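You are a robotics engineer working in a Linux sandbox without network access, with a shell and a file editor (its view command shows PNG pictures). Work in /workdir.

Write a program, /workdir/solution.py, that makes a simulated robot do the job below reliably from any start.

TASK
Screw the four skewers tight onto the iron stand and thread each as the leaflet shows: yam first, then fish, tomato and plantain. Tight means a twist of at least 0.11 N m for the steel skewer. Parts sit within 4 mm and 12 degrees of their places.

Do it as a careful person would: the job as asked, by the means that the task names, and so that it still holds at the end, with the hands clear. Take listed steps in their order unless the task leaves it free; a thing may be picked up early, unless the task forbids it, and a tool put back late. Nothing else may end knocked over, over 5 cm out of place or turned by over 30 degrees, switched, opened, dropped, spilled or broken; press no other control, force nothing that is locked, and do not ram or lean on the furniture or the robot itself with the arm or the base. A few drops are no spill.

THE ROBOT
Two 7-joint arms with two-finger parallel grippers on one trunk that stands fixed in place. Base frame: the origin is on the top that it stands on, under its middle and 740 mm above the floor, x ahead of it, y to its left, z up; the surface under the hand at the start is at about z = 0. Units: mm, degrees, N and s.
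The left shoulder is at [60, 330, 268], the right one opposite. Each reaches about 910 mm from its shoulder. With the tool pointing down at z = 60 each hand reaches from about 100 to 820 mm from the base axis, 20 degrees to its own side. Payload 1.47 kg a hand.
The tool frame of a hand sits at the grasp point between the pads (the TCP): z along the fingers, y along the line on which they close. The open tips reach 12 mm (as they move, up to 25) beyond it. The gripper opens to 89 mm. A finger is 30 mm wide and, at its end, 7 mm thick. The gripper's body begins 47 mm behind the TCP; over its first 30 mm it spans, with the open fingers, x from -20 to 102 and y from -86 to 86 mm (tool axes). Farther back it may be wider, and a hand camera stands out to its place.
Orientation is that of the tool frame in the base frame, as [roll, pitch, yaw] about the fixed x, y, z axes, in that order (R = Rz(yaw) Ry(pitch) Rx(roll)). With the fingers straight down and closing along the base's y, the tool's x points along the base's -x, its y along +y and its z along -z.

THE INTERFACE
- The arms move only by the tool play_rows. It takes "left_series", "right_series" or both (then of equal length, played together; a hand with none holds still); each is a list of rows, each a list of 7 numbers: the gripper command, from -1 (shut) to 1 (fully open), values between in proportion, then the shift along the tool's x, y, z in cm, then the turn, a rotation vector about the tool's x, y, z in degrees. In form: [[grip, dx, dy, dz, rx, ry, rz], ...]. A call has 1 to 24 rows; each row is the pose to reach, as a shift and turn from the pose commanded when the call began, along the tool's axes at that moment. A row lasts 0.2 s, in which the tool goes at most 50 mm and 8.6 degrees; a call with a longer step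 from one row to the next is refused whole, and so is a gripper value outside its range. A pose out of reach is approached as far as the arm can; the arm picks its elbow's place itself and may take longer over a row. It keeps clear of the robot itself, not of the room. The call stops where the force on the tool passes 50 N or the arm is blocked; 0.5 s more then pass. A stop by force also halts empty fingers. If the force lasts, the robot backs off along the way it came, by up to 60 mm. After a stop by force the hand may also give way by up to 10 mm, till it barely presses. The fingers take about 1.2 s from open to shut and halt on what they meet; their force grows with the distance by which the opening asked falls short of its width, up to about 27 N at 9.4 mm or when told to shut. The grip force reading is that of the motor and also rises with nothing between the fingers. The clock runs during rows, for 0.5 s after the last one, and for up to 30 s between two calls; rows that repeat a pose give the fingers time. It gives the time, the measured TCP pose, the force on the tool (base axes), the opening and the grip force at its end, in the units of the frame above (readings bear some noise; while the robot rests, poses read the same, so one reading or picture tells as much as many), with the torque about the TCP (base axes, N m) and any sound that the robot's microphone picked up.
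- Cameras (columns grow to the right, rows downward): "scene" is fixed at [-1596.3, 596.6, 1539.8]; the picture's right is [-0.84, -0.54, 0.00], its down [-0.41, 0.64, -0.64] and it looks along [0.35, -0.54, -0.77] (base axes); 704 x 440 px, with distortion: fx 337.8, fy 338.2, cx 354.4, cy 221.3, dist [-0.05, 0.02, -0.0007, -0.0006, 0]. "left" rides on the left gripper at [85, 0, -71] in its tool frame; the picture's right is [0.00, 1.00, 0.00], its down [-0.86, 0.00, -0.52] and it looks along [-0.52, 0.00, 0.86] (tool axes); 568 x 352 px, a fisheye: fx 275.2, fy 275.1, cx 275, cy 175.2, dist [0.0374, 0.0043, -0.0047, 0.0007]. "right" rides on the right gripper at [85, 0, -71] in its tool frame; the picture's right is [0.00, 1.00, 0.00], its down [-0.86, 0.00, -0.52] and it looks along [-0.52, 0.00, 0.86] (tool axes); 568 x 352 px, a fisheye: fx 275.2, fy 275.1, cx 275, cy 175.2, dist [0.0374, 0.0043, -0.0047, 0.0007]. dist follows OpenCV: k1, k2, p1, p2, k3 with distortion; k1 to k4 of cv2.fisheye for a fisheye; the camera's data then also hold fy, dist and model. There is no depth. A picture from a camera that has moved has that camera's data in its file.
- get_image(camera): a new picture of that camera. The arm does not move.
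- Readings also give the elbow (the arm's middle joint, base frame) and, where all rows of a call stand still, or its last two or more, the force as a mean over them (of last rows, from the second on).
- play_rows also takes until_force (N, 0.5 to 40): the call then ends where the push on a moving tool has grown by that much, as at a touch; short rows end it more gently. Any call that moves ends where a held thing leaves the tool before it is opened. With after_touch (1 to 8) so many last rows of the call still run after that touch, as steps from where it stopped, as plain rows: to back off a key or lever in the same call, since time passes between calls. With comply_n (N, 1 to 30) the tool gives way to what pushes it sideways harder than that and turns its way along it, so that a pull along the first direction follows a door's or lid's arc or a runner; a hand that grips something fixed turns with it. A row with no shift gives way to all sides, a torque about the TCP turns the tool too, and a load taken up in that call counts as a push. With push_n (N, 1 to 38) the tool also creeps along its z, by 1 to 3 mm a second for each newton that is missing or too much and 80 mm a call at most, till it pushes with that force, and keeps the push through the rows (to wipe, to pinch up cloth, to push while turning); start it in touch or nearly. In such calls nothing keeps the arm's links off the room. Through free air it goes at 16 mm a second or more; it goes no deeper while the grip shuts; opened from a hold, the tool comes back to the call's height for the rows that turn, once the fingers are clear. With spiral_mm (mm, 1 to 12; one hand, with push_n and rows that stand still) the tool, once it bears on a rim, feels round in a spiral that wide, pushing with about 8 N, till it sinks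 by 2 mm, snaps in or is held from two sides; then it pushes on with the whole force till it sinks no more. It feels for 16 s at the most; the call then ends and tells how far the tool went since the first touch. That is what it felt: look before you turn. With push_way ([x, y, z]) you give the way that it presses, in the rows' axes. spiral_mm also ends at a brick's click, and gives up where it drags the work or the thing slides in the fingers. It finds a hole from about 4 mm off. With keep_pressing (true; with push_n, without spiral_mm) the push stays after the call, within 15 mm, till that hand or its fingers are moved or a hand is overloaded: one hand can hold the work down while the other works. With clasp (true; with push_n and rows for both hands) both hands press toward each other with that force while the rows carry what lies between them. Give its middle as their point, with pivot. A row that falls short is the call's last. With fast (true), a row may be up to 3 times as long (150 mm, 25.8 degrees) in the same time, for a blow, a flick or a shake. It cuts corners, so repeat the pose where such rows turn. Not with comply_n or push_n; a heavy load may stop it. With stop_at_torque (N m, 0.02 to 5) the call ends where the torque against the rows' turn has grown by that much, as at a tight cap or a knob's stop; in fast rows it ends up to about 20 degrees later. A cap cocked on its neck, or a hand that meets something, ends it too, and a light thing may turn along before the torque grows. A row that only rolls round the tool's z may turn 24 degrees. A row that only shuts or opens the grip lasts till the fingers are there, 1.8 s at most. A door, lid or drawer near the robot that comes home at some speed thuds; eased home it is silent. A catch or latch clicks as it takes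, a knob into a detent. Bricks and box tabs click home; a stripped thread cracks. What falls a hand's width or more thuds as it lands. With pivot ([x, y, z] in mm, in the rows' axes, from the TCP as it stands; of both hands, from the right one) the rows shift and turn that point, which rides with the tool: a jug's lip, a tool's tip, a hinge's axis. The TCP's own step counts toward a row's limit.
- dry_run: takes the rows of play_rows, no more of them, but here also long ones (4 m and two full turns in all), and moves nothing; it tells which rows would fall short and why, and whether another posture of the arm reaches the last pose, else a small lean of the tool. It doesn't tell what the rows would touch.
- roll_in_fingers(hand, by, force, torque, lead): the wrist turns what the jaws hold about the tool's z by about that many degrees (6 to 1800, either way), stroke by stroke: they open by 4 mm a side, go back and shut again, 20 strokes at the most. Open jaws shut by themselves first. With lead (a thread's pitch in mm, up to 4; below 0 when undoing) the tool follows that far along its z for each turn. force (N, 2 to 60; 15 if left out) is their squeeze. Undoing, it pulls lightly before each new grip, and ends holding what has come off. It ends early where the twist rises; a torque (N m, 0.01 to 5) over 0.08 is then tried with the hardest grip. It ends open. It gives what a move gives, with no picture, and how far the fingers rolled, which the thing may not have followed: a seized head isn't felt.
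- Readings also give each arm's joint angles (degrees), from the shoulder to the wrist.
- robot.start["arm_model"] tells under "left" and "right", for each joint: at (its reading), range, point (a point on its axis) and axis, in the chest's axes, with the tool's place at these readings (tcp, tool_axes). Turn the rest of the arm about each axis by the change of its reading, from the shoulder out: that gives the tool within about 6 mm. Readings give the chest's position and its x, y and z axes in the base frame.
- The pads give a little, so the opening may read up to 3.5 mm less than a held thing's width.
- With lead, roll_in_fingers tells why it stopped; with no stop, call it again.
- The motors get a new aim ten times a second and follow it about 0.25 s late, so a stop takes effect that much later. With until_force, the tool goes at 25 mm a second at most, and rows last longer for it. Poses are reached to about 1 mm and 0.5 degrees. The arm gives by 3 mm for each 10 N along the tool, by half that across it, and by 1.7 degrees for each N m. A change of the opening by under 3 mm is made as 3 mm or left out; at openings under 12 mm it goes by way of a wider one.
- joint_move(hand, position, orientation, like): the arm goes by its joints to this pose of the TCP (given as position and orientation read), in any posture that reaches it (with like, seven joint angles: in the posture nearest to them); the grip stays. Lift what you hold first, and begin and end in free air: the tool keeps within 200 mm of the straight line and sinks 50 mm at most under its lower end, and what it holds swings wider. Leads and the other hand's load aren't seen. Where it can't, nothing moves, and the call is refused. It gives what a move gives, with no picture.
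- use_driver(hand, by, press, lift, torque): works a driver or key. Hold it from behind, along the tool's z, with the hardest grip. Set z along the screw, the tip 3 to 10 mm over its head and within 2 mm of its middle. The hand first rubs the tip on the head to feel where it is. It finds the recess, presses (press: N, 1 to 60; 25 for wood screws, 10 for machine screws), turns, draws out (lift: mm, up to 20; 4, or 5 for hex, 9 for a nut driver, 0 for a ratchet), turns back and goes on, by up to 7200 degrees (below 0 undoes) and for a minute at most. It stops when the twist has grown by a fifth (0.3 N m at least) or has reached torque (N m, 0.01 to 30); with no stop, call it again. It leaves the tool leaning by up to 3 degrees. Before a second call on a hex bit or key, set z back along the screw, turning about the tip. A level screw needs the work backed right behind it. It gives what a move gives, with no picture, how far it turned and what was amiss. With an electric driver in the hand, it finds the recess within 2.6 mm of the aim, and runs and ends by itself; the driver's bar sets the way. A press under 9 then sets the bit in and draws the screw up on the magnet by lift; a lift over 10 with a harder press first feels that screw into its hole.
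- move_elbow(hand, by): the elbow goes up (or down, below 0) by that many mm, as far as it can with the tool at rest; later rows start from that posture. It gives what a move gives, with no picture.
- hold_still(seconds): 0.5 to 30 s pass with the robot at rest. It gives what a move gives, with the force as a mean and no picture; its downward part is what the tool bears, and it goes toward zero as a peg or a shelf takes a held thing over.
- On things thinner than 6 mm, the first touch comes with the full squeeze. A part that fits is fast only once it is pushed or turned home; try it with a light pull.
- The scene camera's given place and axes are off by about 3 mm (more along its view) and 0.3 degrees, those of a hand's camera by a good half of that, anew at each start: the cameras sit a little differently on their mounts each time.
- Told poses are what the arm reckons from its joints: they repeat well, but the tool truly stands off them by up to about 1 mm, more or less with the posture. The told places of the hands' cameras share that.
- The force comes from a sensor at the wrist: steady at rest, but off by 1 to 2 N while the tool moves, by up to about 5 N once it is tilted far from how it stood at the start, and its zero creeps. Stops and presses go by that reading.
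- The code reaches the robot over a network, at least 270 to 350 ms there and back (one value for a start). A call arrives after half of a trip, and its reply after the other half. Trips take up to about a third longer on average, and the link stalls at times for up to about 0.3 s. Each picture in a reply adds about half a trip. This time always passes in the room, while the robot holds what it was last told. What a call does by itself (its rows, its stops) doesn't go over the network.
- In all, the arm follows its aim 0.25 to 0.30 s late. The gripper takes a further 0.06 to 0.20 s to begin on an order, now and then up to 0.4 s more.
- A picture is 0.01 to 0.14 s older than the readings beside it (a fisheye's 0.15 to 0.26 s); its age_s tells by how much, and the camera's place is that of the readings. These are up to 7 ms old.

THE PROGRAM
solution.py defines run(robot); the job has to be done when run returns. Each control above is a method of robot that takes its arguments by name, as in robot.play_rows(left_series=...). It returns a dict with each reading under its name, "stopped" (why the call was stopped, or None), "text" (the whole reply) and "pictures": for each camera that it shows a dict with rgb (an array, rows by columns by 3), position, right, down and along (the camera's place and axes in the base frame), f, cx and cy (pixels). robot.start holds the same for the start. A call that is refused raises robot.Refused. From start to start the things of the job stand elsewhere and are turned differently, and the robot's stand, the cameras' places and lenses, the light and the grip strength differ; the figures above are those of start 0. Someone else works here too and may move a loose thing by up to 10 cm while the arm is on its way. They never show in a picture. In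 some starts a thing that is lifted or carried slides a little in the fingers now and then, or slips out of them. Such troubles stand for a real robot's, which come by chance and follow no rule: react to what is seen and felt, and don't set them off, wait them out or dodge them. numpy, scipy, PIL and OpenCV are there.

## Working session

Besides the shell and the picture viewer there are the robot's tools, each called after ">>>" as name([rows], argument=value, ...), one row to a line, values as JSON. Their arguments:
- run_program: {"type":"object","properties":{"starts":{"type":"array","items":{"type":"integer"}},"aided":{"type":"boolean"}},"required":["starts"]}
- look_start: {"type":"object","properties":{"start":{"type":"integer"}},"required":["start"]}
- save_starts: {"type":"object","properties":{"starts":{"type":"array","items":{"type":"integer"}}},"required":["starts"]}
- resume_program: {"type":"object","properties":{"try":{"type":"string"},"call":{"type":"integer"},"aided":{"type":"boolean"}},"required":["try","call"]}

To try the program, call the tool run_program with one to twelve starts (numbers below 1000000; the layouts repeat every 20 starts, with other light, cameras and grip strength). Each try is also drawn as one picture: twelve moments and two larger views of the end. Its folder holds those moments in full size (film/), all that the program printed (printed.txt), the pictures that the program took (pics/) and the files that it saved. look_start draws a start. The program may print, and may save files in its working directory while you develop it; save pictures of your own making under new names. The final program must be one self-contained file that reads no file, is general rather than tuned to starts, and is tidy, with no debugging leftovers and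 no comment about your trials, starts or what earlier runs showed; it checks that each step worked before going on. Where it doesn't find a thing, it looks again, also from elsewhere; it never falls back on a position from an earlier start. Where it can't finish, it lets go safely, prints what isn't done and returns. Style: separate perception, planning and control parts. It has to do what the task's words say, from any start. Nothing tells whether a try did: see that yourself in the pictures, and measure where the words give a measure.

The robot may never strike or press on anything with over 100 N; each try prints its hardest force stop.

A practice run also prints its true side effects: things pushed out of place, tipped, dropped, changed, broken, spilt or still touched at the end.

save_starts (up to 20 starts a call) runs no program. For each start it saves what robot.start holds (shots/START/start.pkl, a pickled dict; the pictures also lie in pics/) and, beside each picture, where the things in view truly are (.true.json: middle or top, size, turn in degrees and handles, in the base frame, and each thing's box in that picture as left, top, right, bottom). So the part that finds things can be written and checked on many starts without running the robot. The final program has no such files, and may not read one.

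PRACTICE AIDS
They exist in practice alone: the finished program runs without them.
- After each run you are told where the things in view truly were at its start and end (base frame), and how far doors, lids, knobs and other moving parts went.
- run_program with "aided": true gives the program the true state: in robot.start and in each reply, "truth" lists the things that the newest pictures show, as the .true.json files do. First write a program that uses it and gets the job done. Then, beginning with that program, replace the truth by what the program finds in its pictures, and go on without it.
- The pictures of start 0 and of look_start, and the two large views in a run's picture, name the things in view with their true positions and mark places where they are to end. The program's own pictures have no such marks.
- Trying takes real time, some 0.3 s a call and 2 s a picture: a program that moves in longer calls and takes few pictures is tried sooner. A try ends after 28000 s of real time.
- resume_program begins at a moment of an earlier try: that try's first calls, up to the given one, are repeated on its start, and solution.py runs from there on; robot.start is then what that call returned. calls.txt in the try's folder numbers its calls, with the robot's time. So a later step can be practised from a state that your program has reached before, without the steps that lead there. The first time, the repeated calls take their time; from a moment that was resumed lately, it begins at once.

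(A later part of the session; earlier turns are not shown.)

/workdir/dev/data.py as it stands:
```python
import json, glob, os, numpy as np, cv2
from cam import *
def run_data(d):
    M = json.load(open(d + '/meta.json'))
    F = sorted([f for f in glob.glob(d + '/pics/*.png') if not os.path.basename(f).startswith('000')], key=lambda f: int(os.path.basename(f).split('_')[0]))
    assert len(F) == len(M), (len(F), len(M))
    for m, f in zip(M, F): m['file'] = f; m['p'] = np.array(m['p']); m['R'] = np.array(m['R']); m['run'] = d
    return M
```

```bash
cd /workdir; ls; ls src dev; wc -l src/*.py; cat src/p0_head.py src/p1_view.py
```

```text
dev
pics
runs
shots
solution.py
src
start0
dev:
_all.py
aided1.py
aided2.py
aided3.py
base.py
cam.py
data.py
explore1.py
explore10.py
explore2.py
explore3.py
explore4.py
explore5.py
explore6.py
explore7.py
explore8.py
explore9.py
kin.py
mont.py
t1.py
t10.py
t11.py
t12.py
t2.py
t3.py
t4.py
t5.py
t6.py
t7.py
t8.py
t9.py
tv.py

src:
p0_head.py
p1_view.py
p2_stand.py
p3_parts.py
   93 src/p0_head.py
  148 src/p1_view.py
  105 src/p2_stand.py
  151 src/p3_parts.py
  497 total
"""Screws four skewers onto the iron stand and threads yam, fish, tomato and plantain on each.

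Units are mm, degrees, N and N m; places are in the robot's base frame unless said otherwise.
"""
from dataclasses import dataclass, field

import cv2
import numpy as np
from scipy import ndimage, optimize
from scipy.spatial.transform import Rotation

# ======================================================================================
# The things of the job
# ======================================================================================

TRAY_FLOOR = 4.0

RIM_RADIUS, RIM_HEIGHT = 92.0, 18.0
STUD_CIRCLE, STUD_TOP, BOSS_TOP = 55.0, 26.0, 16.0

SKEWER_LENGTH, ROD_RADIUS = 124.0, 2.5
FOOT_RADIUS, FOOT_HEIGHT = 11.0, 16.0
HOLE_RADIUS = 3.75
MOUNTED_TIP = BOSS_TOP + SKEWER_LENGTH


@dataclass(frozen=True)
class Food:
    name: str
    width: float
    height: float
    square: bool


YAM = Food("yam", 31.0, 22.0, True)
FISH = Food("fish", 29.0, 21.0, True)
TOMATO = Food("tomato", 29.0, 25.0, False)
PLANTAIN = Food("plantain", 33.0, 20.0, False)
LAYERS = (YAM, FISH, TOMATO, PLANTAIN)

# ======================================================================================
# Geometry
# ======================================================================================

UP = np.array([0.0, 0.0, 1.0])


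def turn(axis, degrees):
    return Rotation.from_euler(axis, degrees, degrees=True).as_matrix()


def hand_axes(yaw, lean=0.0):
    """Tool axes with the fingers down. A positive lean lifts the camera's side of the hand."""
    return turn("z", yaw) @ turn("y", lean) @ np.diag([-1.0, 1.0, -1.0])


def at(xy, z):
    return np.array([xy[0], xy[1], z], float)


def heading(degrees):
    radians = np.radians(degrees)
    return np.stack([np.cos(radians), np.sin(radians)], -1)


def bearing(vector):
    return float(np.degrees(np.arctan2(vector[1], vector[0])))


def wrap(degrees, period=360.0):
    return (degrees + period / 2) % period - period / 2


def apart(a, b):
    return float(np.hypot(a[0] - b[0], a[1] - b[1]))


def lifted(xy, z):
    """Points of any shape (..., 2) put at the height z."""
    xy = np.asarray(xy, float)
    return np.concatenate([xy, np.broadcast_to(z, xy.shape[:-1])[..., None]], -1)


def hand_boxes(gap):
    """The hand as boxes (low corner, high corner) in its tool frame; the first four are the fingers."""
    inner, outer, knuckle = gap / 2, gap / 2 + 12, 57 + gap / 3
    boxes = [((-15, inner, -22), (15, outer, 25)), ((-15, -outer, -22), (15, -inner, 25)),
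             ((-19, inner, -60), (19, knuckle, -22)), ((-19, -knuckle, -60), (19, -inner, -22)),
             ((-20, -52, -130), (33, 52, -47)), ((-55, -30, -118), (-20, 30, -82)),
             ((33, -25, -98), (112, 25, -62))]
    return np.array(boxes, float)


# ======================================================================================
# Perception
# ======================================================================================


def camera_axes(picture):
    return Rotation.from_matrix(np.array([picture[key] for key in ("right", "down", "along")], float)).as_matrix()


@dataclass
class Mount:
    """Where a camera rides on its hand: told place and axes in the tool frame, and their error (shift, turn)."""
    place: np.ndarray
    axes: np.ndarray
    error: np.ndarray = field(default_factory=lambda: np.zeros(6))


class View:
    """One picture of a hand's fisheye camera, tied to the pose and the opening of the hand at rest."""

    def __init__(self, picture, tcp, gap, mount):
        rgb = np.asarray(picture["rgb"], np.float32)
        self.grey = rgb.mean(2)
        self.logs = np.log(cv2.GaussianBlur(rgb, (0, 0), 0.7) + 6)
        self.red = np.ascontiguousarray(self.logs[..., 0])
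        self.focal = np.array([picture["f"], picture["fy"]], float)
        self.middle = np.array([picture["cx"], picture["cy"]], float)
        self.lens = np.array(picture["dist"], float)
        self.tcp, self.mount = np.array(tcp, float), mount
        self.tool_axes = camera_axes(picture).T @ mount.axes
        self.correct(mount.error)
        self.clear = self._clear_of_hand(gap)

    def correct(self, error):
        self.place = self.from_tool(self.mount.place + error[:3])
        self.axes = Rotation.from_rotvec(error[3:], degrees=True).as_matrix() @ self.mount.axes @ self.tool_axes.T

    def _bend(self, angle):
        return angle * (1 + angle ** 2 * np.polyval(self.lens[::-1], angle ** 2))

    def pixels(self, points):
        local = (points - self.place) @ self.axes.T
        radius = np.hypot(local[..., 0], local[..., 1]) + 1e-9
        scale = self._bend(np.minimum(np.arctan2(radius, local[..., 2]), 1.5)) / radius
        return local[..., :2] * scale[..., None] * self.focal + self.middle

    def rays(self, pixels):
        flat = (pixels - self.middle) / self.focal
        bent = np.hypot(flat[..., 0], flat[..., 1]) + 1e-9
        angle = bent
        for _ in range(8):
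            angle = angle - (self._bend(angle) - bent) / 1.05
        return np.concatenate([flat * (np.sin(angle) / bent)[..., None], np.cos(angle)[..., None]], -1) @ self.axes

    def on_level(self, pixels, z):
        """Where the rays of these pixels cross the height z."""
        rays = self.rays(pixels)
        return self.place[:2] + rays[..., :2] * ((z - self.place[2]) / rays[..., 2])[..., None]

    def from_tool(self, points):
        return self.tcp + points @ self.tool_axes.T

    def to_tool(self, points):
        return (points - self.tcp) @ self.tool_axes

    def _clear_of_hand(self, gap):
        clear = np.ones(self.grey.shape, np.uint8)
        for low, high in hand_boxes(gap)[:5]:
            grid = np.stack(np.meshgrid(*np.linspace(low, high, 5).T), -1).reshape(-1, 3)
            outline = cv2.convexHull(self.pixels(self.from_tool(grid)).astype(np.int32))
            cv2.fillConvexPoly(clear, outline, 0)
        rows, columns = np.indices(clear.shape)
        clear[np.hypot(columns - self.middle[0], rows - self.middle[1]) > 1.05 * self.focal[0]] = 0
        return cv2.erode(clear, np.ones((5, 5), np.uint8), borderValue=0).astype(np.float32)

    def sample(self, points, image):
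        """The picture's values at these points, and whether each is in sight."""
        pixels = self.pixels(points).astype(np.float32)
        shape = pixels.shape[:-1]
        pixels = pixels.reshape(-1, shape[-1], 2)
        values = cv2.remap(image, pixels, None, cv2.INTER_LINEAR, borderMode=cv2.BORDER_REPLICATE)
        seen = cv2.remap(self.clear, pixels, None, cv2.INTER_NEAREST) > 0.5
        return values.reshape(shape + image.shape[2:]), seen.reshape(shape)

    def level_map(self, centre, reach, z, step, image):
        """The picture laid flat on the height z round a centre: places, values, in sight."""
        offsets = np.arange(-round(reach / step), round(reach / step) + 1) * step
        places = np.stack(np.meshgrid(centre[0] + offsets, centre[1] + offsets, indexing="ij"), -1)
        return (places, *self.sample(lifted(places, z), image))


def peak_offset(values, index):
    """The sub-sample shift of a peak, from the parabola through it and its neighbours."""
    if not 0 < index < len(values) - 1:
        return 0.0
    before, top, after = values[index - 1:index + 2]
    return float(np.clip(0.5 * (after - before) / max(2 * top - before - after, 1e-9), -0.5, 0.5))


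def ring_votes(view, image, near, reach, z, radii, soft, step):
    """For each place on a level, how much of a ring round it is lighter at the first radius than at the second."""
    places, values, seen = view.level_map(near, reach + max(radii), z, step, image)
    directions = heading(np.arange(0, 360, 15 if max(radii) < 30 else 6))
    votes = np.zeros(seen.shape)
    for direction in directions:
        first, second = (tuple(-np.round(direction * radius / step).astype(int)) for radius in radii)
        contrast = np.roll(values, first, (0, 1)) - np.roll(values, second, (0, 1))
        votes += np.clip(contrast / soft, -1, 1) * (np.roll(seen, first, (0, 1)) & np.roll(seen, second, (0, 1)))
    votes[np.abs(places - near[:2]).max(-1) > reach] = -len(directions)
    return places, votes / len(directions)


def peaks(places, votes, least, window):
    """The places of the local maxima of at least this many votes, the best first."""
    votes = ndimage.gaussian_filter(votes, 0.6)
    top = (votes >= least) & (votes == ndimage.maximum_filter(votes, window))
    return places[top][np.argsort(-votes[top])]


def edge_step(view, image, outlines, normals, z, width=1.2):
    """Values just inside outlines (..., n, 2) less those just outside; zero where out of sight."""
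    inner, inner_seen = view.sample(lifted(outlines - width * normals, z), image)
    outer, outer_seen = view.sample(lifted(outlines + width * normals, z), image)
    seen = inner_seen & outer_seen
    return (inner - outer) * (seen if image.ndim == 2 else seen[..., None])


def climb(score, start, steps):
    """The best place, and its score, of a function that takes many places (n, d) at once; by ever finer grids."""
    best, steps = np.array(start, float), np.array(steps, float)
    grid = np.stack(np.meshgrid(*[np.arange(-3, 4)] * len(best)), -1).reshape(-1, len(best))
    for scale in (1.0, 0.33, 0.11):
        trials = best + grid * steps * scale
        scores = score(trials)
        best = trials[np.argmax(scores)]
    return best, float(scores.max())


def fit_disc(view, image, near, z, radius, soft):
    """The centre of a disc that is lighter than its surround, and how much of its outline shows (0 to 1)."""
    normals = heading(np.arange(0, 360, 7.5))

    def score(centres):
        return np.tanh(edge_step(view, image, centres[:, None] + radius * normals, normals, z) / soft).mean(1)

    return climb(score, near[:2], [0.9, 0.9])
```

```bash
cd /workdir; cat src/p2_stand.py src/p3_parts.py
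```

```text
# ---- the stand -----------------------------------------------------------------------


@dataclass
class Stand:
    centre: np.ndarray
    yaw: float

    def stud(self, index):
        return self.centre + STUD_CIRCLE * heading(self.yaw + 45 + 90 * index)


def rim_pixels(view, centre):
    """Pixels of the rim's upper outer edge, wherever it borders on the lighter top."""
    directions = heading(np.arange(0, 360, 3.0))
    radii = RIM_RADIUS + np.arange(-9, 9.01, 0.25)
    grey, seen = view.sample(lifted(centre + directions[:, None] * radii[:, None], RIM_HEIGHT), view.grey)
    slope = ndimage.gaussian_filter1d(grey, 3, axis=1, order=1, mode="nearest")
    wall_hidden = directions @ (view.place[:2] - centre) < RIM_RADIUS
    edge = []
    for direction, profile, rise, usable in zip(directions, grey, slope, seen.all(1) & wall_hidden):
        index = 12 + int(np.argmax(rise[12:-12]))
        if usable and profile[index + 10:].mean() > 1.6 * profile[:index - 9].mean() + 6:
            edge.append(centre + direction * (radii[index] + 0.25 * peak_offset(rise, index)))
    return view.pixels(lifted(np.reshape(edge, (-1, 2)), RIM_HEIGHT))


def rim_misfit(view, pixels, centre):
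    return np.linalg.norm(view.on_level(pixels, RIM_HEIGHT) - centre, axis=1) - RIM_RADIUS


def locate_stand(view, near, reach=12.0):
    """The centre of the stand from its rim, or None where too little of the rim shows."""
    places, votes = ring_votes(view, view.red, near, reach, RIM_HEIGHT, (RIM_RADIUS + 6, RIM_RADIUS - 6), 0.6, 3.0)
    if votes.max() < 0.35:
        return None
    centre = places[np.unravel_index(np.argmax(votes), votes.shape)]
    for _ in range(2):
        pixels = rim_pixels(view, centre)
        if len(pixels) < 30:
            return None
        fit = optimize.least_squares(lambda x: rim_misfit(view, pixels, x[:2]) - x[2], [*centre, 0.0],
                                     loss="cauchy", f_scale=0.4)
        centre = fit.x[:2]
    return centre if np.sum(np.abs(fit.fun) < 1.0) >= 30 and abs(fit.x[2]) < 3.5 else None


def fit_camera_mount(views, near):
    """The camera's error on its mount and the stand's centre, from views of the rim with the hand turned."""
    rims = []
    for view in views:
        centre = locate_stand(view, near, 20.0)
        if centre is not None:
            rims.append((view, rim_pixels(view, centre)))
    if len(rims) < max(3, len(views) - 1):
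        return None
    usual_error = np.array([2.5, 2.5, 2.5, 0.2, 0.2, 0.2])

    def misfit(x):
        for view, _ in rims:
            view.correct(x[2:])
        rim = np.concatenate([rim_misfit(view, pixels, x[:2]) for view, pixels in rims])
        return np.concatenate([rim, 2.0 * x[2:] / usual_error])

    fit = optimize.least_squares(misfit, [*near, *np.zeros(6)], loss="soft_l1", f_scale=1.0)
    if np.median(np.abs(misfit(fit.x))) > 0.6:
        return None
    return fit.x[2:], fit.x[:2]


def stud_shine(view, studs):
    """How strongly a bare steel stud shows on the dark dish at each of these places (n, 2)."""
    rings = studs[:, None] + np.concatenate([radius * heading(np.arange(0, 360, 45)) for radius in (1.0, 2.5, 8.0)])
    shine = 0.0
    for z in np.linspace(BOSS_TOP + 3, STUD_TOP, 4):
        light, seen = view.sample(lifted(rings, z), view.red)
        shine += seen.all(1) * np.clip(light[:, :16] - np.median(light[:, 16:], 1)[:, None], 0, 0.8).mean(1)
    return shine / 2


def rod_edges(view, studs, lowest):
    """How strongly both edges of an upright rod show at each of these places (n, 2), from a height to its tip."""
    away = studs - view.place[:2]
    distance = np.linalg.norm(away, axis=1)
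    across = (away / distance[:, None])[:, None, ::-1] * [1, -1]
    heights = np.linspace(lowest + 3, MOUNTED_TIP - 8, 16)
    edges = []
    for side in (across, -across):
        outline = np.repeat(studs[:, None] + ROD_RADIUS * side, len(heights), 1)
        edges.append(np.tanh(np.linalg.norm(edge_step(view, view.logs, outline, side, heights), axis=-1) / 0.5))
    return np.minimum(*edges).mean(1) * np.clip(distance / 60, 0, 1)


def stand_yaw(views, centre, near, reach, stack_tops):
    """The stand's turn, and the evidence for it, from its bare studs (stack top None) and its skewers."""
    yaws = near + np.arange(-reach, reach + 0.01, 0.25)
    evidence = np.zeros(len(yaws))
    for view in views:
        for index, top in enumerate(stack_tops):
            studs = centre + STUD_CIRCLE * heading(yaws + 45 + 90 * index)
            evidence += stud_shine(view, studs) if top is None else rod_edges(view, studs, top)
    evidence = ndimage.gaussian_filter1d(evidence, 3, mode="nearest") / len(views)
    return float(yaws[np.argmax(evidence)]), float(evidence.max() - np.median(evidence))


# ---- loose skewers and pieces of food --------------------------------------------------


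LEAST_OUTLINE = {YAM: 0.55, FISH: 0.33, TOMATO: 0.75, PLANTAIN: 0.6}


@dataclass
class Piece:
    food: Food
    place: np.ndarray
    yaw: float
    quality: float


def steel_image(view):
    """Light where steel shows against the teal tray, the dark stand or shade."""
    return 2 * view.red - view.logs[..., 1]


def ring_colours(view, centre, radii, z):
    """Log colours (n, 3) on rings round a centre."""
    rings = centre + np.array(radii)[:, None, None] * heading(np.arange(0, 360, 10))
    return view.sample(lifted(rings, z), view.logs)[0].reshape(-1, 3)


def tints(logs):
    """Warmth (red over green) and yellowness (green over blue) of log colours."""
    return logs[..., 0] - logs[..., 1], logs[..., 1] - logs[..., 2]


def find_standing_skewers(view, near, reach, floor=TRAY_FLOOR):
    """The places of upright skewers, found by the tops of their feet."""
    steel, z = steel_image(view), floor + FOOT_HEIGHT
    places, votes = ring_votes(view, steel, near, reach, z, (FOOT_RADIUS - 3, FOOT_RADIUS + 3), 0.35, 1.5)
    found = []
    for guess in peaks(places, votes, 0.55, 13):
        centre, quality = fit_disc(view, steel, guess, z, FOOT_RADIUS, 0.25)
        warmth, yellowness = tints(np.median(ring_colours(view, centre, [6.0, 8.0], z), 0))
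        around = np.percentile(tints(ring_colours(view, centre, [15.0], z))[0], 75)
        if quality > 0.55 and abs(warmth - 0.05) < 0.2 and yellowness < 0.35 and around < warmth - 0.05:
            found.append((centre, quality, warmth, around))
    return found


def food_round(view, hole, z):
    """The food whose colours lie round a hole, or None."""
    if np.percentile(tints(ring_colours(view, hole, [5.0, 7.0, 9.0], z))[0], 65) > 1.0:
        return TOMATO
    logs = ring_colours(view, hole, [6.5, 8.0, 9.5, 11.0], z)
    warmths, yellows = tints(logs)
    warmth, yellowness = np.median(warmths), np.median(yellows)
    if np.mean(np.abs(logs[:, 0] - np.median(logs[:, 0])) < 0.4) < 0.88 or warmth < -0.05 or yellowness < 0:
        return None
    if yellowness > 0.6:
        return PLANTAIN
    marbling = np.percentile(warmths, 90) - np.percentile(warmths, 10)
    return FISH if warmth + 2 * marbling > yellowness + 0.07 else YAM


def side_outline(food, yaws):
    """Points and outward normals (yaws, n, 2) round a piece, in four runs of equal length."""
    angles = np.arange(-41.25, 315, 7.5)
    if not food.square:
        normals = heading(angles + yaws[:, None])
        return food.width / 2 * normals, normals
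    sides = np.round(angles / 90) * 90 + yaws[:, None]
    along = wrap(angles, 90) / 45 * 11.0
    return 15.2 * heading(sides) + along[:, None] * heading(sides + 90), heading(sides)


def fit_outline(view, food, centre, floor):
    """The turn of a piece, and how much of its outline shows (0 to 1)."""
    yaws = np.arange(-45.0, 45.0, 3.0) if food.square else np.zeros(1)
    points, normals = side_outline(food, yaws)
    facing = np.sum(normals * (view.place[:2] - centre - points), -1) / (view.place[2] - floor)
    if food is TOMATO:
        z = floor + food.height / 2 - 5.5 * np.tanh(facing)
    else:
        z = np.where(facing > 0, floor + 3, floor + food.height - 3)
    steps = np.stack([edge_step(view, view.logs, centre + points + slack * normals, normals, z, 1.5)
                      for slack in (-1.5, -0.5, 0.5, 1.5)])
    if food is FISH:
        warmth, yellowness = tints(steps)
        strength = np.tanh((warmth - yellowness) / 0.15)
    else:
        strength = np.tanh(np.linalg.norm(steps, axis=-1) / 0.45)
    scores = strength.reshape(4, len(yaws), 4, -1).mean(3).max(0).mean(1)
    scores = ndimage.gaussian_filter1d(scores, 2.0, mode="wrap")
    return float(yaws[np.argmax(scores)]), float(scores.max())


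def fit_hole(view, near, top):
    return fit_disc(view, -view.red, near, top - 1.0, HOLE_RADIUS, 0.25)


def find_pieces(view, near, reach, floor=TRAY_FLOOR):
    """The pieces of food that lie with their holes upright."""
    z = floor + 22.0
    places, votes = ring_votes(view, view.red, near, reach, z, (7.0, 1.0), 0.4, 1.25)
    found = []
    for guess in peaks(places, votes, 0.7, 13):
        food = food_round(view, guess, z)
        if food is None:
            continue
        top = floor + food.height
        centre, hole = fit_hole(view, view.on_level(view.pixels(at(guess, z)), top - 1), top)
        if hole < 0.75:
            continue
        yaw, outline = fit_outline(view, food, centre, floor)
        if outline > LEAST_OUTLINE[food]:
            found.append(Piece(food, centre, yaw, hole + outline))
    return found


def held_hole(view, food):
    """The tool offset of the hole of a piece that still lies on its support, or None."""


def slide_of_held(view, offset):
    """How far a held piece has slid down from the tool offset at which its top's middle was, or None."""
    fits = []
    for slide in (0.0, 4.0, 8.0, 12.0):
        top = view.from_tool(offset + slide * UP)
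        centre, quality = fit_hole(view, top, top[2])
        fits.append((quality, view.to_tool(at(centre, top[2] - 1.0))))
    quality, seen = max(fits, key=lambda fit: fit[0])
    camera = view.to_tool(view.place)
    hole = camera + (seen - camera) * (offset[0] - camera[0]) / (seen[0] - camera[0])
    return hole[2] - 1.0 - offset[2], hole[1], quality


def colour_match(logs, food):
    """Which of these log colours could be this food's."""
    warmth, yellowness = tints(logs)
    if food is TOMATO:
        return warmth > 0.9
    if food is PLANTAIN:
        return (yellowness > 0.6) & (warmth > 0.1) & (warmth < 0.85)
    if food is FISH:
        return (warmth > 0.03) & (warmth < 0.7) & (yellowness < warmth + 0.1)
    return (warmth > -0.05) & (warmth < 0.3) & (yellowness > warmth + 0.1) & (yellowness < 0.6)


def shows_on_skewer(view, food, stud, top):
    """The share of a ring round a skewer, at the height of a piece's top, that has the food's colour."""
    radii, z = ([8.0, 10.0, 12.0], top - 7) if food is TOMATO else ([6.0, 8.5, 11.0], top)
    logs = ring_colours(view, stud, radii, z)
    dish = np.percentile(ring_colours(view, stud, [20.0, 24.0], BOSS_TOP)[:, 0], 25)
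    return float(np.mean(colour_match(logs, food) & (logs[:, 0] > dish + 0.5)))
```

```bash
cd /workdir; cat dev/base.py dev/aided3.py
```

```text
import numpy as np, cv2, pickle, json
from scipy.spatial.transform import Rotation as Rot

def rpy(o): return Rot.from_euler('xyz', o, degrees=True).as_matrix()
def rz(a): return Rot.from_euler('z', a, degrees=True).as_matrix()
def ry(a): return Rot.from_euler('y', a, degrees=True).as_matrix()
def rx(a): return Rot.from_euler('x', a, degrees=True).as_matrix()
DOWN = np.diag([-1.0, 1.0, -1.0])

class Arm:
    def __init__(s, robot, side):
        s.robot, s.side = robot, side
        s.take(robot.start); s.p, s.R = s.mp.copy(), s.mR.copy(); s.grip = s.gap/89*2-1 if s.gap < 88 else 1.0
    def take(s, r):
        s.last = r
        s.mp = np.array(r[s.side+'_position'], float); s.mR = rpy(r[s.side+'_orientation'])
        s.gap = r[s.side+'_finger_gap']; s.F = np.array(r[s.side+'_force']); s.M = np.array(r[s.side+'_moment'])
    def row(s, p, R, g):
        return [float(g)] + list(map(float, s.R.T @ (p - s.p) / 10)) + list(map(float, Rot.from_matrix(s.R.T @ R).as_rotvec(degrees=True)))
    def go(s, p=None, R=None, grip=None, step=40, astep=8, hold=0, **kw):
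        p = s.p.copy() if p is None else np.array(p, float); R = s.R.copy() if R is None else R
        if grip is not None: s.grip = grip
        rv = Rot.from_matrix(s.R.T @ R).as_rotvec(degrees=True)
        n = max(1, int(np.ceil(max(np.linalg.norm(p - s.p) / step, np.linalg.norm(rv) / astep))))
        poses = [(s.p + (p - s.p) * (i + 1) / n, s.R @ Rot.from_rotvec(rv * (i + 1) / n, degrees=True).as_matrix()) for i in range(n)]
        poses += [poses[-1]] * hold
        while poses:
            part, poses = poses[:24], poses[24:]
            r = s.robot.play_rows(**{s.side + '_series': [s.row(a, b, s.grip) for a, b in part]}, **kw)
            s.take(r)
            if r['stopped']:
                s.p, s.R = s.mp.copy(), s.mR.copy()
                print('STOPPED', r['stopped']); return r
            s.p, s.R = part[-1]
        return r
    def sync(s): s.p, s.R = s.mp.copy(), s.mR.copy()
    def say(s, tag=''):
        print(tag, s.side, 't', s.last['t'], 'cmd', s.p.round(1), 'meas', s.mp, s.last[s.side+'_orientation'], 'F', s.F, 'M', s.M, 'gap', s.gap, s.last[s.side+'_finger_force'], 'q', s.last[s.side+'_joint angles'])

def G(mm): return mm/89*2-1
LOG = open('log.txt', 'w')
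_print = print
def print(*a): _print(*a, file=LOG, flush=True)
META = []
def run(robot):
    try: job(robot)
    finally: json.dump(META, open('meta.json', 'w'))

def job(robot):
    L, R = Arm(robot, 'left'), Arm(robot, 'right')
    S = {'truth': robot.start['truth']}
    def things(n): return [t for t in S['truth'] if n in t['name']]
    def extra(r): return [l[:100] for l in r['text'].split('\n') if not l.startswith(('left', 'right', 'chest', 't:', 'stops so'))]
    def shot(a, tag, **kw):
        r = robot.get_image(camera=a.side); S['truth'] = r['truth']
        META.append(dict(tag=tag, side=a.side, p=a.mp.tolist(), R=a.mR.tolist(), gap=a.gap, q=a.last[a.side + '_joint angles'], truth=[{k: t[k] for k in ('name', 'centre', 'yaw', 'tilt')} for t in r['truth']], **kw))
    def go(a, *x, **k):
        r = a.go(*x, **k); e = extra(r); S['truth'] = r['truth']
        if e and not r['stopped']: print('   EXTRA', e)
        d = np.linalg.norm(a.p - a.mp); ang = Rot.from_matrix(a.R.T @ a.mR).magnitude() * 57.3
        if d > 4 or ang > 3: a.say('SHORT %.1f %.1f' % (d, ang)); a.sync()
        return r
    def settle(a, p, off=np.zeros(3), tol=0.6):
        for i in range(3):
            e = p - (a.mp + a.mR @ off); 
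            if np.hypot(*e[:2]) < tol: break
            go(a, a.p + e * [0.8, 0.8, 0])
        return (a.mp + a.mR @ off - p).round(1)
    def stand():
        if things('stand'): S['stand'] = things('stand')[0]
        t = S['stand']; y = (t['yaw'] + 45) % 90 - 45
        c = np.array(t['centre'][:2] + [0])
        return c, y, [c + rz(y + a) @ [55, 0, 0] for a in (225, 315, 135, 45)]
    def turn(by, g, shift=np.zeros(3)):
        n = int(np.ceil(abs(by) / 23))
        rows = [[g, 0, 0, 0, 0, 0, 0]] + [L.row(L.p + shift * (i + 1) / n, L.R, g)[:4] + [0, 0, by * (i + 1) / n] for i in range(n)]
        r = robot.play_rows(left_series=rows); L.take(r); L.grip = g; S['truth'] = r['truth']
        L.p, L.R = L.p + shift, L.R @ rz(by)
        if r['stopped']: print('TURN STOP', r['stopped'])
    def sk(A): return [(t['centre'][2], int((t['yaw'] - S['stand']['yaw'] + 180) % 360 - 180)) for t in things('steel') if np.hypot(*(t['centre'] - A)[:2]) < 9]
    PL, PR = [300, 300, 240], [330, -500, 260]
    c = stand()[0]; print('stand', stand()[:2])
    yams = np.array(sorted([t['centre'] for t in things('yam')], key=lambda p: p[1]))
    u = (yams[-1] - yams[0]); u /= np.linalg.norm(u); v = np.array([u[1], -u[0], 0]); m = yams.mean(0) * [1, 1, 0]
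    pegs = [m + v * 128 + u * k for k in (-87, -29, 29, 87)]
    go(L, [265, 190, 240], DOWN); shot(L, 'survey', pegs=np.array(pegs).tolist())
    go(R, [265, -420, 240], DOWN); shot(R, 'survey')
    go(R, [265, -260, 240], DOWN); shot(R, 'survey')
    go(R, c + [0, 0, 130], DOWN); shot(R, 'cal')
    go(R, c + [0, 0, 130], rz(-90) @ DOWN); shot(R, 'cal')
    go(R, c + [0, 0, 130], rz(-175) @ DOWN); shot(R, 'cal')
    go(R, c + [0, 0, 220], rz(-90) @ DOWN); shot(R, 'cal')
    go(R, [330, -600, 260]); shot(R, 'away'); go(R, PR)
    go(L, [265, 20, 240], DOWN); shot(L, 'survey', pegs=np.array(pegs).tolist())
    go(L, c + [0, 0, 220], rz(90) @ DOWN); shot(L, 'cal')
    go(L, c + [0, 0, 130], rz(175) @ DOWN); shot(L, 'cal')
    go(L, c + [0, 0, 130], rz(90) @ DOWN); shot(L, 'cal')
    go(L, c + [0, 0, 130], DOWN); shot(L, 'cal')
    go(L, c + [0, 0, 190], rz(45) @ DOWN)
    for i, P in enumerate(pegs):
        Y = rz(90) @ DOWN
        go(L, P + [0, 0, 175], Y, grip=G(28)); shot(L, 'skewer_hover', at=P.tolist())
        near = [t for t in things('steel') if np.hypot(*(t['centre'] - P)[:2]) < 45]
        if near:
            Q = np.array(near[0]['centre'][:2] + [0])
            if np.linalg.norm(Q - P) > 3: print('MOVED skewer', P, near)
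            P = Q
        r = go(L, P + [0, 0, 95], step=15); e = settle(L, P + [0, 0, 95], tol=0.8)
        go(L, grip=-1); shot(L, 'skewer_gripped', at=P.tolist()); print('skewer', i, 'gap', L.gap, 'F', L.F, L.last['left_finger_force'], 't', L.last['t'])
        if L.gap < 3: print('NO SKEWER'); go(L, P + [0, 0, 175], grip=G(30)); return
        off = L.mR.T @ (P + [0, 0, 4] - L.mp); off[1] = 0
        go(L, P + [0, 0, 175])
        A = stand()[2][i]
        go(L, A + [0, 0, 175]); go(L, A + [0, 0, 140]); shot(L, 'skewer_over', at=A.tolist(), off=off.tolist())
        if L.gap < 3: print('LOST SKEWER'); shot(L, 'lost'); print(things('steel')); return
        for t in things('steel'):
            if t['centre'][2] > 85:
                rel = L.mR.T @ (t['centre'] - L.mp); print('  rel', rel.round(1), t['tilt']); off[2] = rel[2] + 62
        A = stand()[2][i]
        ok = False
        for dx, dy in [(0, 0), (1.2, 0), (-1.2, 0), (0, 1.2), (0, -1.2), (2.4, 0), (-2.4, 0), (0, 2.4), (0, -2.4)]:
            T = A + [dx, dy, 32]
            go(L, T - Y @ off, Y, step=15); e = settle(L, T, off)
            F0 = L.F
            go(L, L.p - [0, 0, 17], step=2, until_force=2.5); print('  try', dx, dy, e, 'foot', (L.mp + L.mR @ off - A).round(1), 'dF', (L.F - F0).round(1), sk(A))
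            if (L.mp + L.mR @ off)[2] < 23: ok = True; break
            go(L, L.p + [0, 0, 5])
        if not ok: print('NO INSERT'); return
        X = (L.mp + L.mR @ off) * [1, 1, 0]
        go(L, grip=G(16)); go(L, (A + X) / 2 + [0, 0, 109], Y); F0 = L.F; turn(-150, G(16)); out = []
        for k in range(6):
            go(L, grip=-1); Fa = L.F - F0
            turn(260, -1); Fb = L.F - F0; out.append((Fa[:2].round(1).tolist(), Fb.round(1).tolist(), sk(A)))
            turn(-260 if k < 5 else -110, G(16), (Fa + Fb) * [0.15, 0.15, 0] - [0, 0, 0.5])
        print('  strokes', out, (L.p - A).round(1))
        go(L, A + [0, 0, 185], grip=G(36))
        C = np.array([-15, 0, 25.])
        def pose(phi, z):
            Ro = rz(phi) @ ry(45) @ DOWN
            return A + [0, 0, z] - Ro @ C, Ro
        c, sy, A = stand(); A = A[i]
        phi = min(90, 95 + sy)
        go(L, *pose(phi, 165)); shot(L, 'tilt_high', at=A.tolist()); go(L, *pose(phi, 45), step=25); out = []
        for rep, steps in enumerate(((20,), (4, 8, 12))):
            go(L, *pose(phi, 18.5), step=8); e = settle(L, A + [0, 0, 18.5], C, 0.8); d = L.p - pose(phi, 18.5)[0]
            F0, M0 = L.F, L.M
            def tq(tag): out.append('%s:%.2f%s' % (tag, (L.M - M0)[2] + np.cross((L.mp - A) / 1000, L.F - F0)[2], [s[1] for s in sk(A)]))
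            go(L, grip=-1); tq('shut')
            for ph in steps:
                p, Ro = pose(phi - ph, 18.5); go(L, p + d, Ro, astep=2.5); tq(ph)
            go(L, grip=G(36)); tq('open')
        print('  tight', ' '.join(out))
        go(L, L.p + [0, 0, 150]); go(L, A + [0, 0, 200], Y)
    shot(L, 'mounted')
    for name, a, w, yaw0, zr in (('yam', L, 31, 90, 100), ('fish', R, 29, -90, 100), ('tomato', R, 29, -90, 104), ('plantain', L, 33, 90, 128)):
        base = np.array([60, 330 if a is L else -330, 0]); spot = None
        if name != 'tomato': go(a, [265, 100 if a is L else -370, 240], DOWN if name == 'plantain' else rz(yaw0) @ DOWN); shot(a, 'resurvey')
        def grip():
            g = w - 3
            for k in range(3):
                go(a, grip=G(g)); f = a.last[a.side + '_finger_force']; print('  grip', g, a.gap, f)
                if f > 2.5: break
                go(a, grip=G(w + 3)); g -= 1
        i = 0
        for attempt in range(9):
            if i == 4: break
            c = stand()[0]
            cand = [t for t in things(name) if t['centre'][2] < 22 and t['tilt'] < 10 and np.linalg.norm(np.subtract(t['centre'][:2], c[:2])) > 95]
            if not cand: print('none left', name); break
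            t = max(cand, key=lambda t: np.hypot(*(t['centre'] - base)[:2]))
            for look in range(3):
                P = np.array(t['centre'][:2] + [0]); dyaw = (t['yaw'] + 45) % 90 - 45 if name in ('yam', 'fish') else 0
                Y = rz(yaw0 + dyaw) @ DOWN; r0 = np.linalg.norm(P - base); H = base + (P - base) * max(1, 225 / r0) if r0 < 185 else P
                if look == 0: go(a, H + [0, 0, 190], Y, grip=G(w + 14))
                go(a, H + [0, 0, 85], Y); shot(a, 'hover', name=name, at=P.tolist())
                t = min(things(name), key=lambda t: np.linalg.norm(np.subtract(t['centre'], P + [0, 0, 15])))
                if np.linalg.norm(np.subtract(t['centre'][:2], P[:2])) < 2.5: break
                print('MOVED', name, P, t['centre'])
            P = np.array(t['centre'][:2] + [0])
            if r0 < 185:
                tilt = np.degrees(np.arcsin((235 - r0) / 247)); Y = rz(2 * yaw0 + dyaw) @ ry(-tilt) @ DOWN
                z = 7 + 9 * np.cos(np.radians(tilt)) + 15 * np.sin(np.radians(tilt)); o = Y @ [0, 0, 16]
                if name == 'fish': w = 32
                go(a, P + [0, 0, 75] - o, Y, grip=G(w + 14)); a.say('  lean above'); go(a, P + [0, 0, z] - o, step=8, until_force=4); a.say('  lean low'); grip()
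                go(a, P + [0, 0, z + 40] - o); go(a, spot + [0, 0, z + 40] - o); go(a, spot + [0, 0, z] - o, step=8, until_force=3); go(a, grip=G(w + 14)); go(a, spot + [0, 0, 110] - o)
                if name == 'fish': w = 29
                print('RELOCATED', name, P, spot, [(t['centre'], t['yaw'], t['tilt']) for t in things(name) if t['centre'][2] < 22]); continue
            if r0 > 230: spot = P
            r = go(a, P + [0, 0, 31], step=8, until_force=4)
            if r['stopped']: a.say('hit')
            if r0 < 205: a.say('  near %.0f' % r0)
            print(name, i, a.last['t']); grip(); shot(a, 'gripped', name=name, at=P.tolist())
            t = min(things(name), key=lambda t: np.linalg.norm(t['centre'] - a.mp)); rel0 = a.mR.T @ (t['centre'] - a.mp)
            go(a, P + [0, 0, 192])
            c, sy, studs = stand(); A = studs[i]; Y = rz(yaw0 + sy) @ DOWN
            go(a, A + [0, 0, 192], Y); shot(a, 'held', name=name, at=A.tolist())
            t = min(things(name), key=lambda t: np.linalg.norm(t['centre'] - a.mp)); rel = a.mR.T @ (t['centre'] - a.mp)
            if np.abs(rel - rel0).max() > 1.8 or t['tilt'] > 2: print('SLID', name, (rel - rel0).round(1), t['tilt'], a.last[a.side + '_finger_force'])
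            if np.linalg.norm(rel) > 45: print('LOST', name, [(t['centre'], t['yaw'], t['tilt']) for t in things(name)]); go(a, [265, 100 if a is L else -370, 240], DOWN); shot(a, 'lost'); continue
            off = rel0 * [1, 0, 0] + [0, 0, rel[2] + 11]
            A = stand()[2][i]
            go(a, A + [0, 0, 148] - Y @ off); e = settle(a, A + [0, 0, 148], off, 0.9); F0 = a.F
            r = go(a, a.p - [0, 0, 20], step=3, until_force=2.5); s1 = r['stopped']; F1 = a.F - F0
            r = go(a, [a.p[0], a.p[1], zr], step=10, until_force=4); print('  placed', e, 'dF', F1.round(1), (a.F - F0).round(1), bool(s1), bool(r['stopped']))
            if i == 1: shot(a, 'on', name=name, at=A.tolist())
            go(a, grip=G(w + 9), hold=1); go(a, A + [0, 0, 185]); shot(a, 'after', name=name, at=A.tolist())
            i += 1
        if name == 'yam': go(L, PL)
        if name == 'tomato': go(R, PR)
    go(L, [275, 100, 240], DOWN); shot(L, 'end'); print('t', L.last['t'])
```

```bash
cd /workdir; cat dev/kin.py dev/tv.py; ls runs | tail -30; ls start0/pics; cat start0/pics/000_left.json
```

```text
from scipy.optimize import least_squares
class Kin:
    def __init__(s, start, side):
        m = start['arm_model'][side]
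        s.at, s.pt, s.ax = np.array(m['at']), np.array(m['point']), np.array(m['axis'])
        s.ax = s.ax / np.linalg.norm(s.ax, axis=1)[:, None]
        s.rng = np.array(m['range']); s.tcp = np.array(m['tcp']); s.TR = np.array(m['tool_axes']).T
        s.cp = np.array(start['chest position']); s.cR = np.array(start['chest axes']).T
    def fk(s, q):
        R, t = np.eye(3), np.zeros(3); pts = []
        for i in range(7):
            pts.append(s.cp + s.cR @ (R @ s.pt[i] + t))
            Ri = Rot.from_rotvec(s.ax[i] * (q[i] - s.at[i]), degrees=True).as_matrix()
            t = t + R @ (s.pt[i] - Ri @ s.pt[i]); R = R @ Ri
        return s.cp + s.cR @ (R @ s.tcp + t), s.cR @ R @ s.TR, pts
    def ik(s, p, R, j3=0):
        d = p - (s.cp + s.pt[0]); az = np.degrees(np.arctan2(d[1], d[0])) * s.ax[0][2]
        best = None
        for j7 in (-120, 0, 120):
            def res(x):
                q = np.insert(x, 2, j3); a, B, _ = s.fk(q)
                return np.concatenate([a - p, 3 * Rot.from_matrix(R.T @ B).as_rotvec(degrees=True)])
            r = least_squares(res, [az, 0, 115, 0, 65, j7], bounds=np.delete(s.rng, 2, 0).T)
            if best is None or r.cost < best.cost: best = r
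        return np.insert(best.x, 2, j3), np.sqrt(2 * best.cost)
import sys, os, glob, json, numpy as np, cv2
sys.path.insert(0, '/workdir/dev')
from data import run_data
src = ''.join(open(f).read() for f in sorted(glob.glob('/workdir/src/p*.py')))
open('/workdir/dev/_all.py', 'w').write(src)
from _all import *
def mkview(m, err=np.zeros(6)):
    d = json.load(open(m['file'][:-4] + '.json')); d['rgb'] = cv2.imread(m['file'])[:, :, ::-1]
    c, A = rig(m['run'], m['side']); v = View(d, m['p'], m['gap'], Mount(c, Rotation.from_matrix(A).as_matrix(), err)); v.rgb = d['rgb'].astype(np.float32)
    return v
import functools
@functools.cache
def rig(r, side):
    m = [m for m in run_data(r) if m['side'] == side and 'gripped' in m['tag']]; d = [json.load(open(k['file'][:-4] + '.json')) for k in m]
    return np.mean([k['R'].T @ (e['position'] - k['p']) for k, e in zip(m, d)], 0), np.mean([np.array([e['right'], e['down'], e['along']]) @ k['R'] for k, e in zip(m, d)], 0)
def tr(m, n): return [t for t in m['truth'] if n in t['name']]
RUNS = [f'/workdir/runs/015_start{r}' for r in (305, 307, 309, 313, 314, 315, 316)]
np.set_printoptions(suppress=True, precision=2, linewidth=200)
def save(name, ims, cols, scale=1):
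    h = max(i.shape[0] for i in ims); w = max(i.shape[1] for i in ims)
    ims = [np.pad(np.clip(i if i.ndim == 3 else np.dstack([i] * 3), 0, 255).astype(np.uint8), ((0, h - i.shape[0] + 1), (0, w - i.shape[1] + 1), (0, 0))) for i in ims]
    while len(ims) % cols: ims.append(np.zeros_like(ims[0]))
    im = np.vstack([np.hstack(ims[i:i + cols]) for i in range(0, len(ims), cols)])
    cv2.imwrite('/workdir/pics/' + name, cv2.resize(im, None, fx=scale, fy=scale, interpolation=cv2.INTER_CUBIC if scale > 1 else cv2.INTER_AREA)[:, :, ::-1])
import pickle
def cal(r):
    f = r + '/cal.pkl'
    if os.path.exists(f): return pickle.load(open(f, 'rb'))
    M = run_data(r); out = {}
    for side in ('left', 'right'):
        c = [m for m in M if m['tag'] == 'cal' and m['side'] == side]
        t = tr(c[0], 'stand')[0]; near = np.array(t['centre'][:2]); V = [mkview(m) for m in c]
        e, cen = fit_camera_mount(V, near); out[side] = (e, cen, stand_yaw(V, cen, 0, 45, [None] * 4)[0], cen - near)
    pickle.dump(out, open(f, 'wb')); return out
def views(r, tag, **kw):
    C = cal(r)
    return [(m, mkview(m, C[m['side']][0])) for m in run_data(r) if m['tag'] == tag and all(m.get(k) == v for k, v in kw.items())]
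009_start0
010_start0
011_start0
012_start0
013_start109
013_start111
014_start200
014_start201
014_start202
014_start203
014_start204
014_start205
014_start206
014_start207
014_start208
014_start210
014_start212
014_start213
015_start300
015_start305
015_start307
015_start309
015_start312
015_start313
015_start314
015_start315
015_start316
015_start317
017_start300
017_start309
000_left.json
000_left.png
000_right.json
000_right.png
000_scene.json
000_scene.png
{"position": [334.0, 194.2, 325.2], "right": [0.0005, 1.0, -0.0008], "down": [0.8561, 0.0, 0.5169], "along": [0.5169, -0.0009, -0.8561], "f": 275.2, "cx": 275.0, "cy": 175.2, "fy": 275.1, "dist": [0.0374, 0.0043, -0.0047, 0.0007], "model": "fisheye", "age_s": 0.17}
```

View /workdir/start0/pics/000_scene.png

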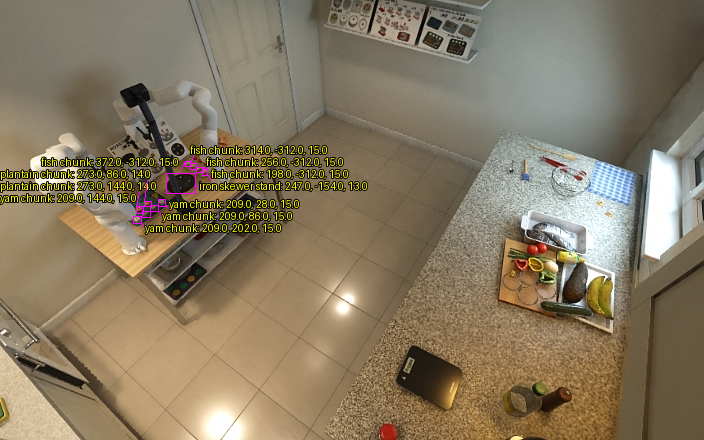

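View /workdir/start0/pics/000_right.png

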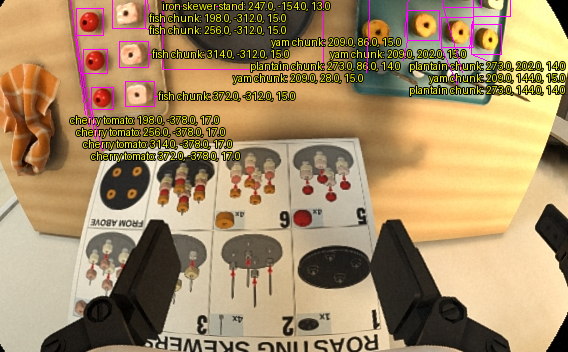

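View /workdir/start0/pics/000_left.png

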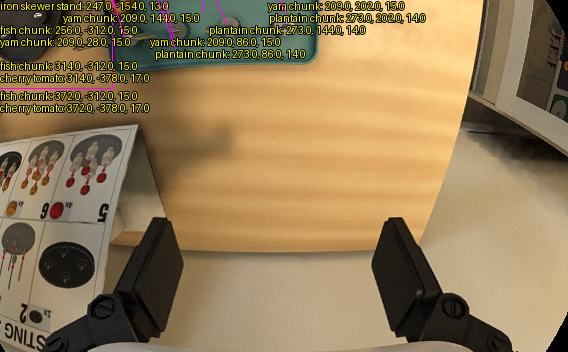

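```bash
cd /workdir; ls pics | head -80; ls shots; ls shots/0 shots/0/pics; python3 - <<'E'
import cv2
im=cv2.imread('shots/0/pics/000_right.png')
c=im[130:352,60:400][::-1,::-1]
cv2.imwrite('pics/leaf_again.png',cv2.resize(c,None,fx=4,fy=4,interpolation=cv2.INTER_CUBIC))
E
```

```text
a.png
all_right.png
all_scene.png
b.png
m1.png
m2.png
t.png
0
1
10
11
12
13
14
15
16
17
18
19
2
3
300
301
302
303
304
305
306
307
308
309
310
311
312
313
314
315
316
317
318
319
4
5
6
7
8
9
shots/0:
pics
start.pkl

shots/0/pics:
000_left.json
000_left.png
000_left.true.json
000_right.json
000_right.png
000_right.true.json
000_scene.json
000_scene.png
000_scene.true.json
```

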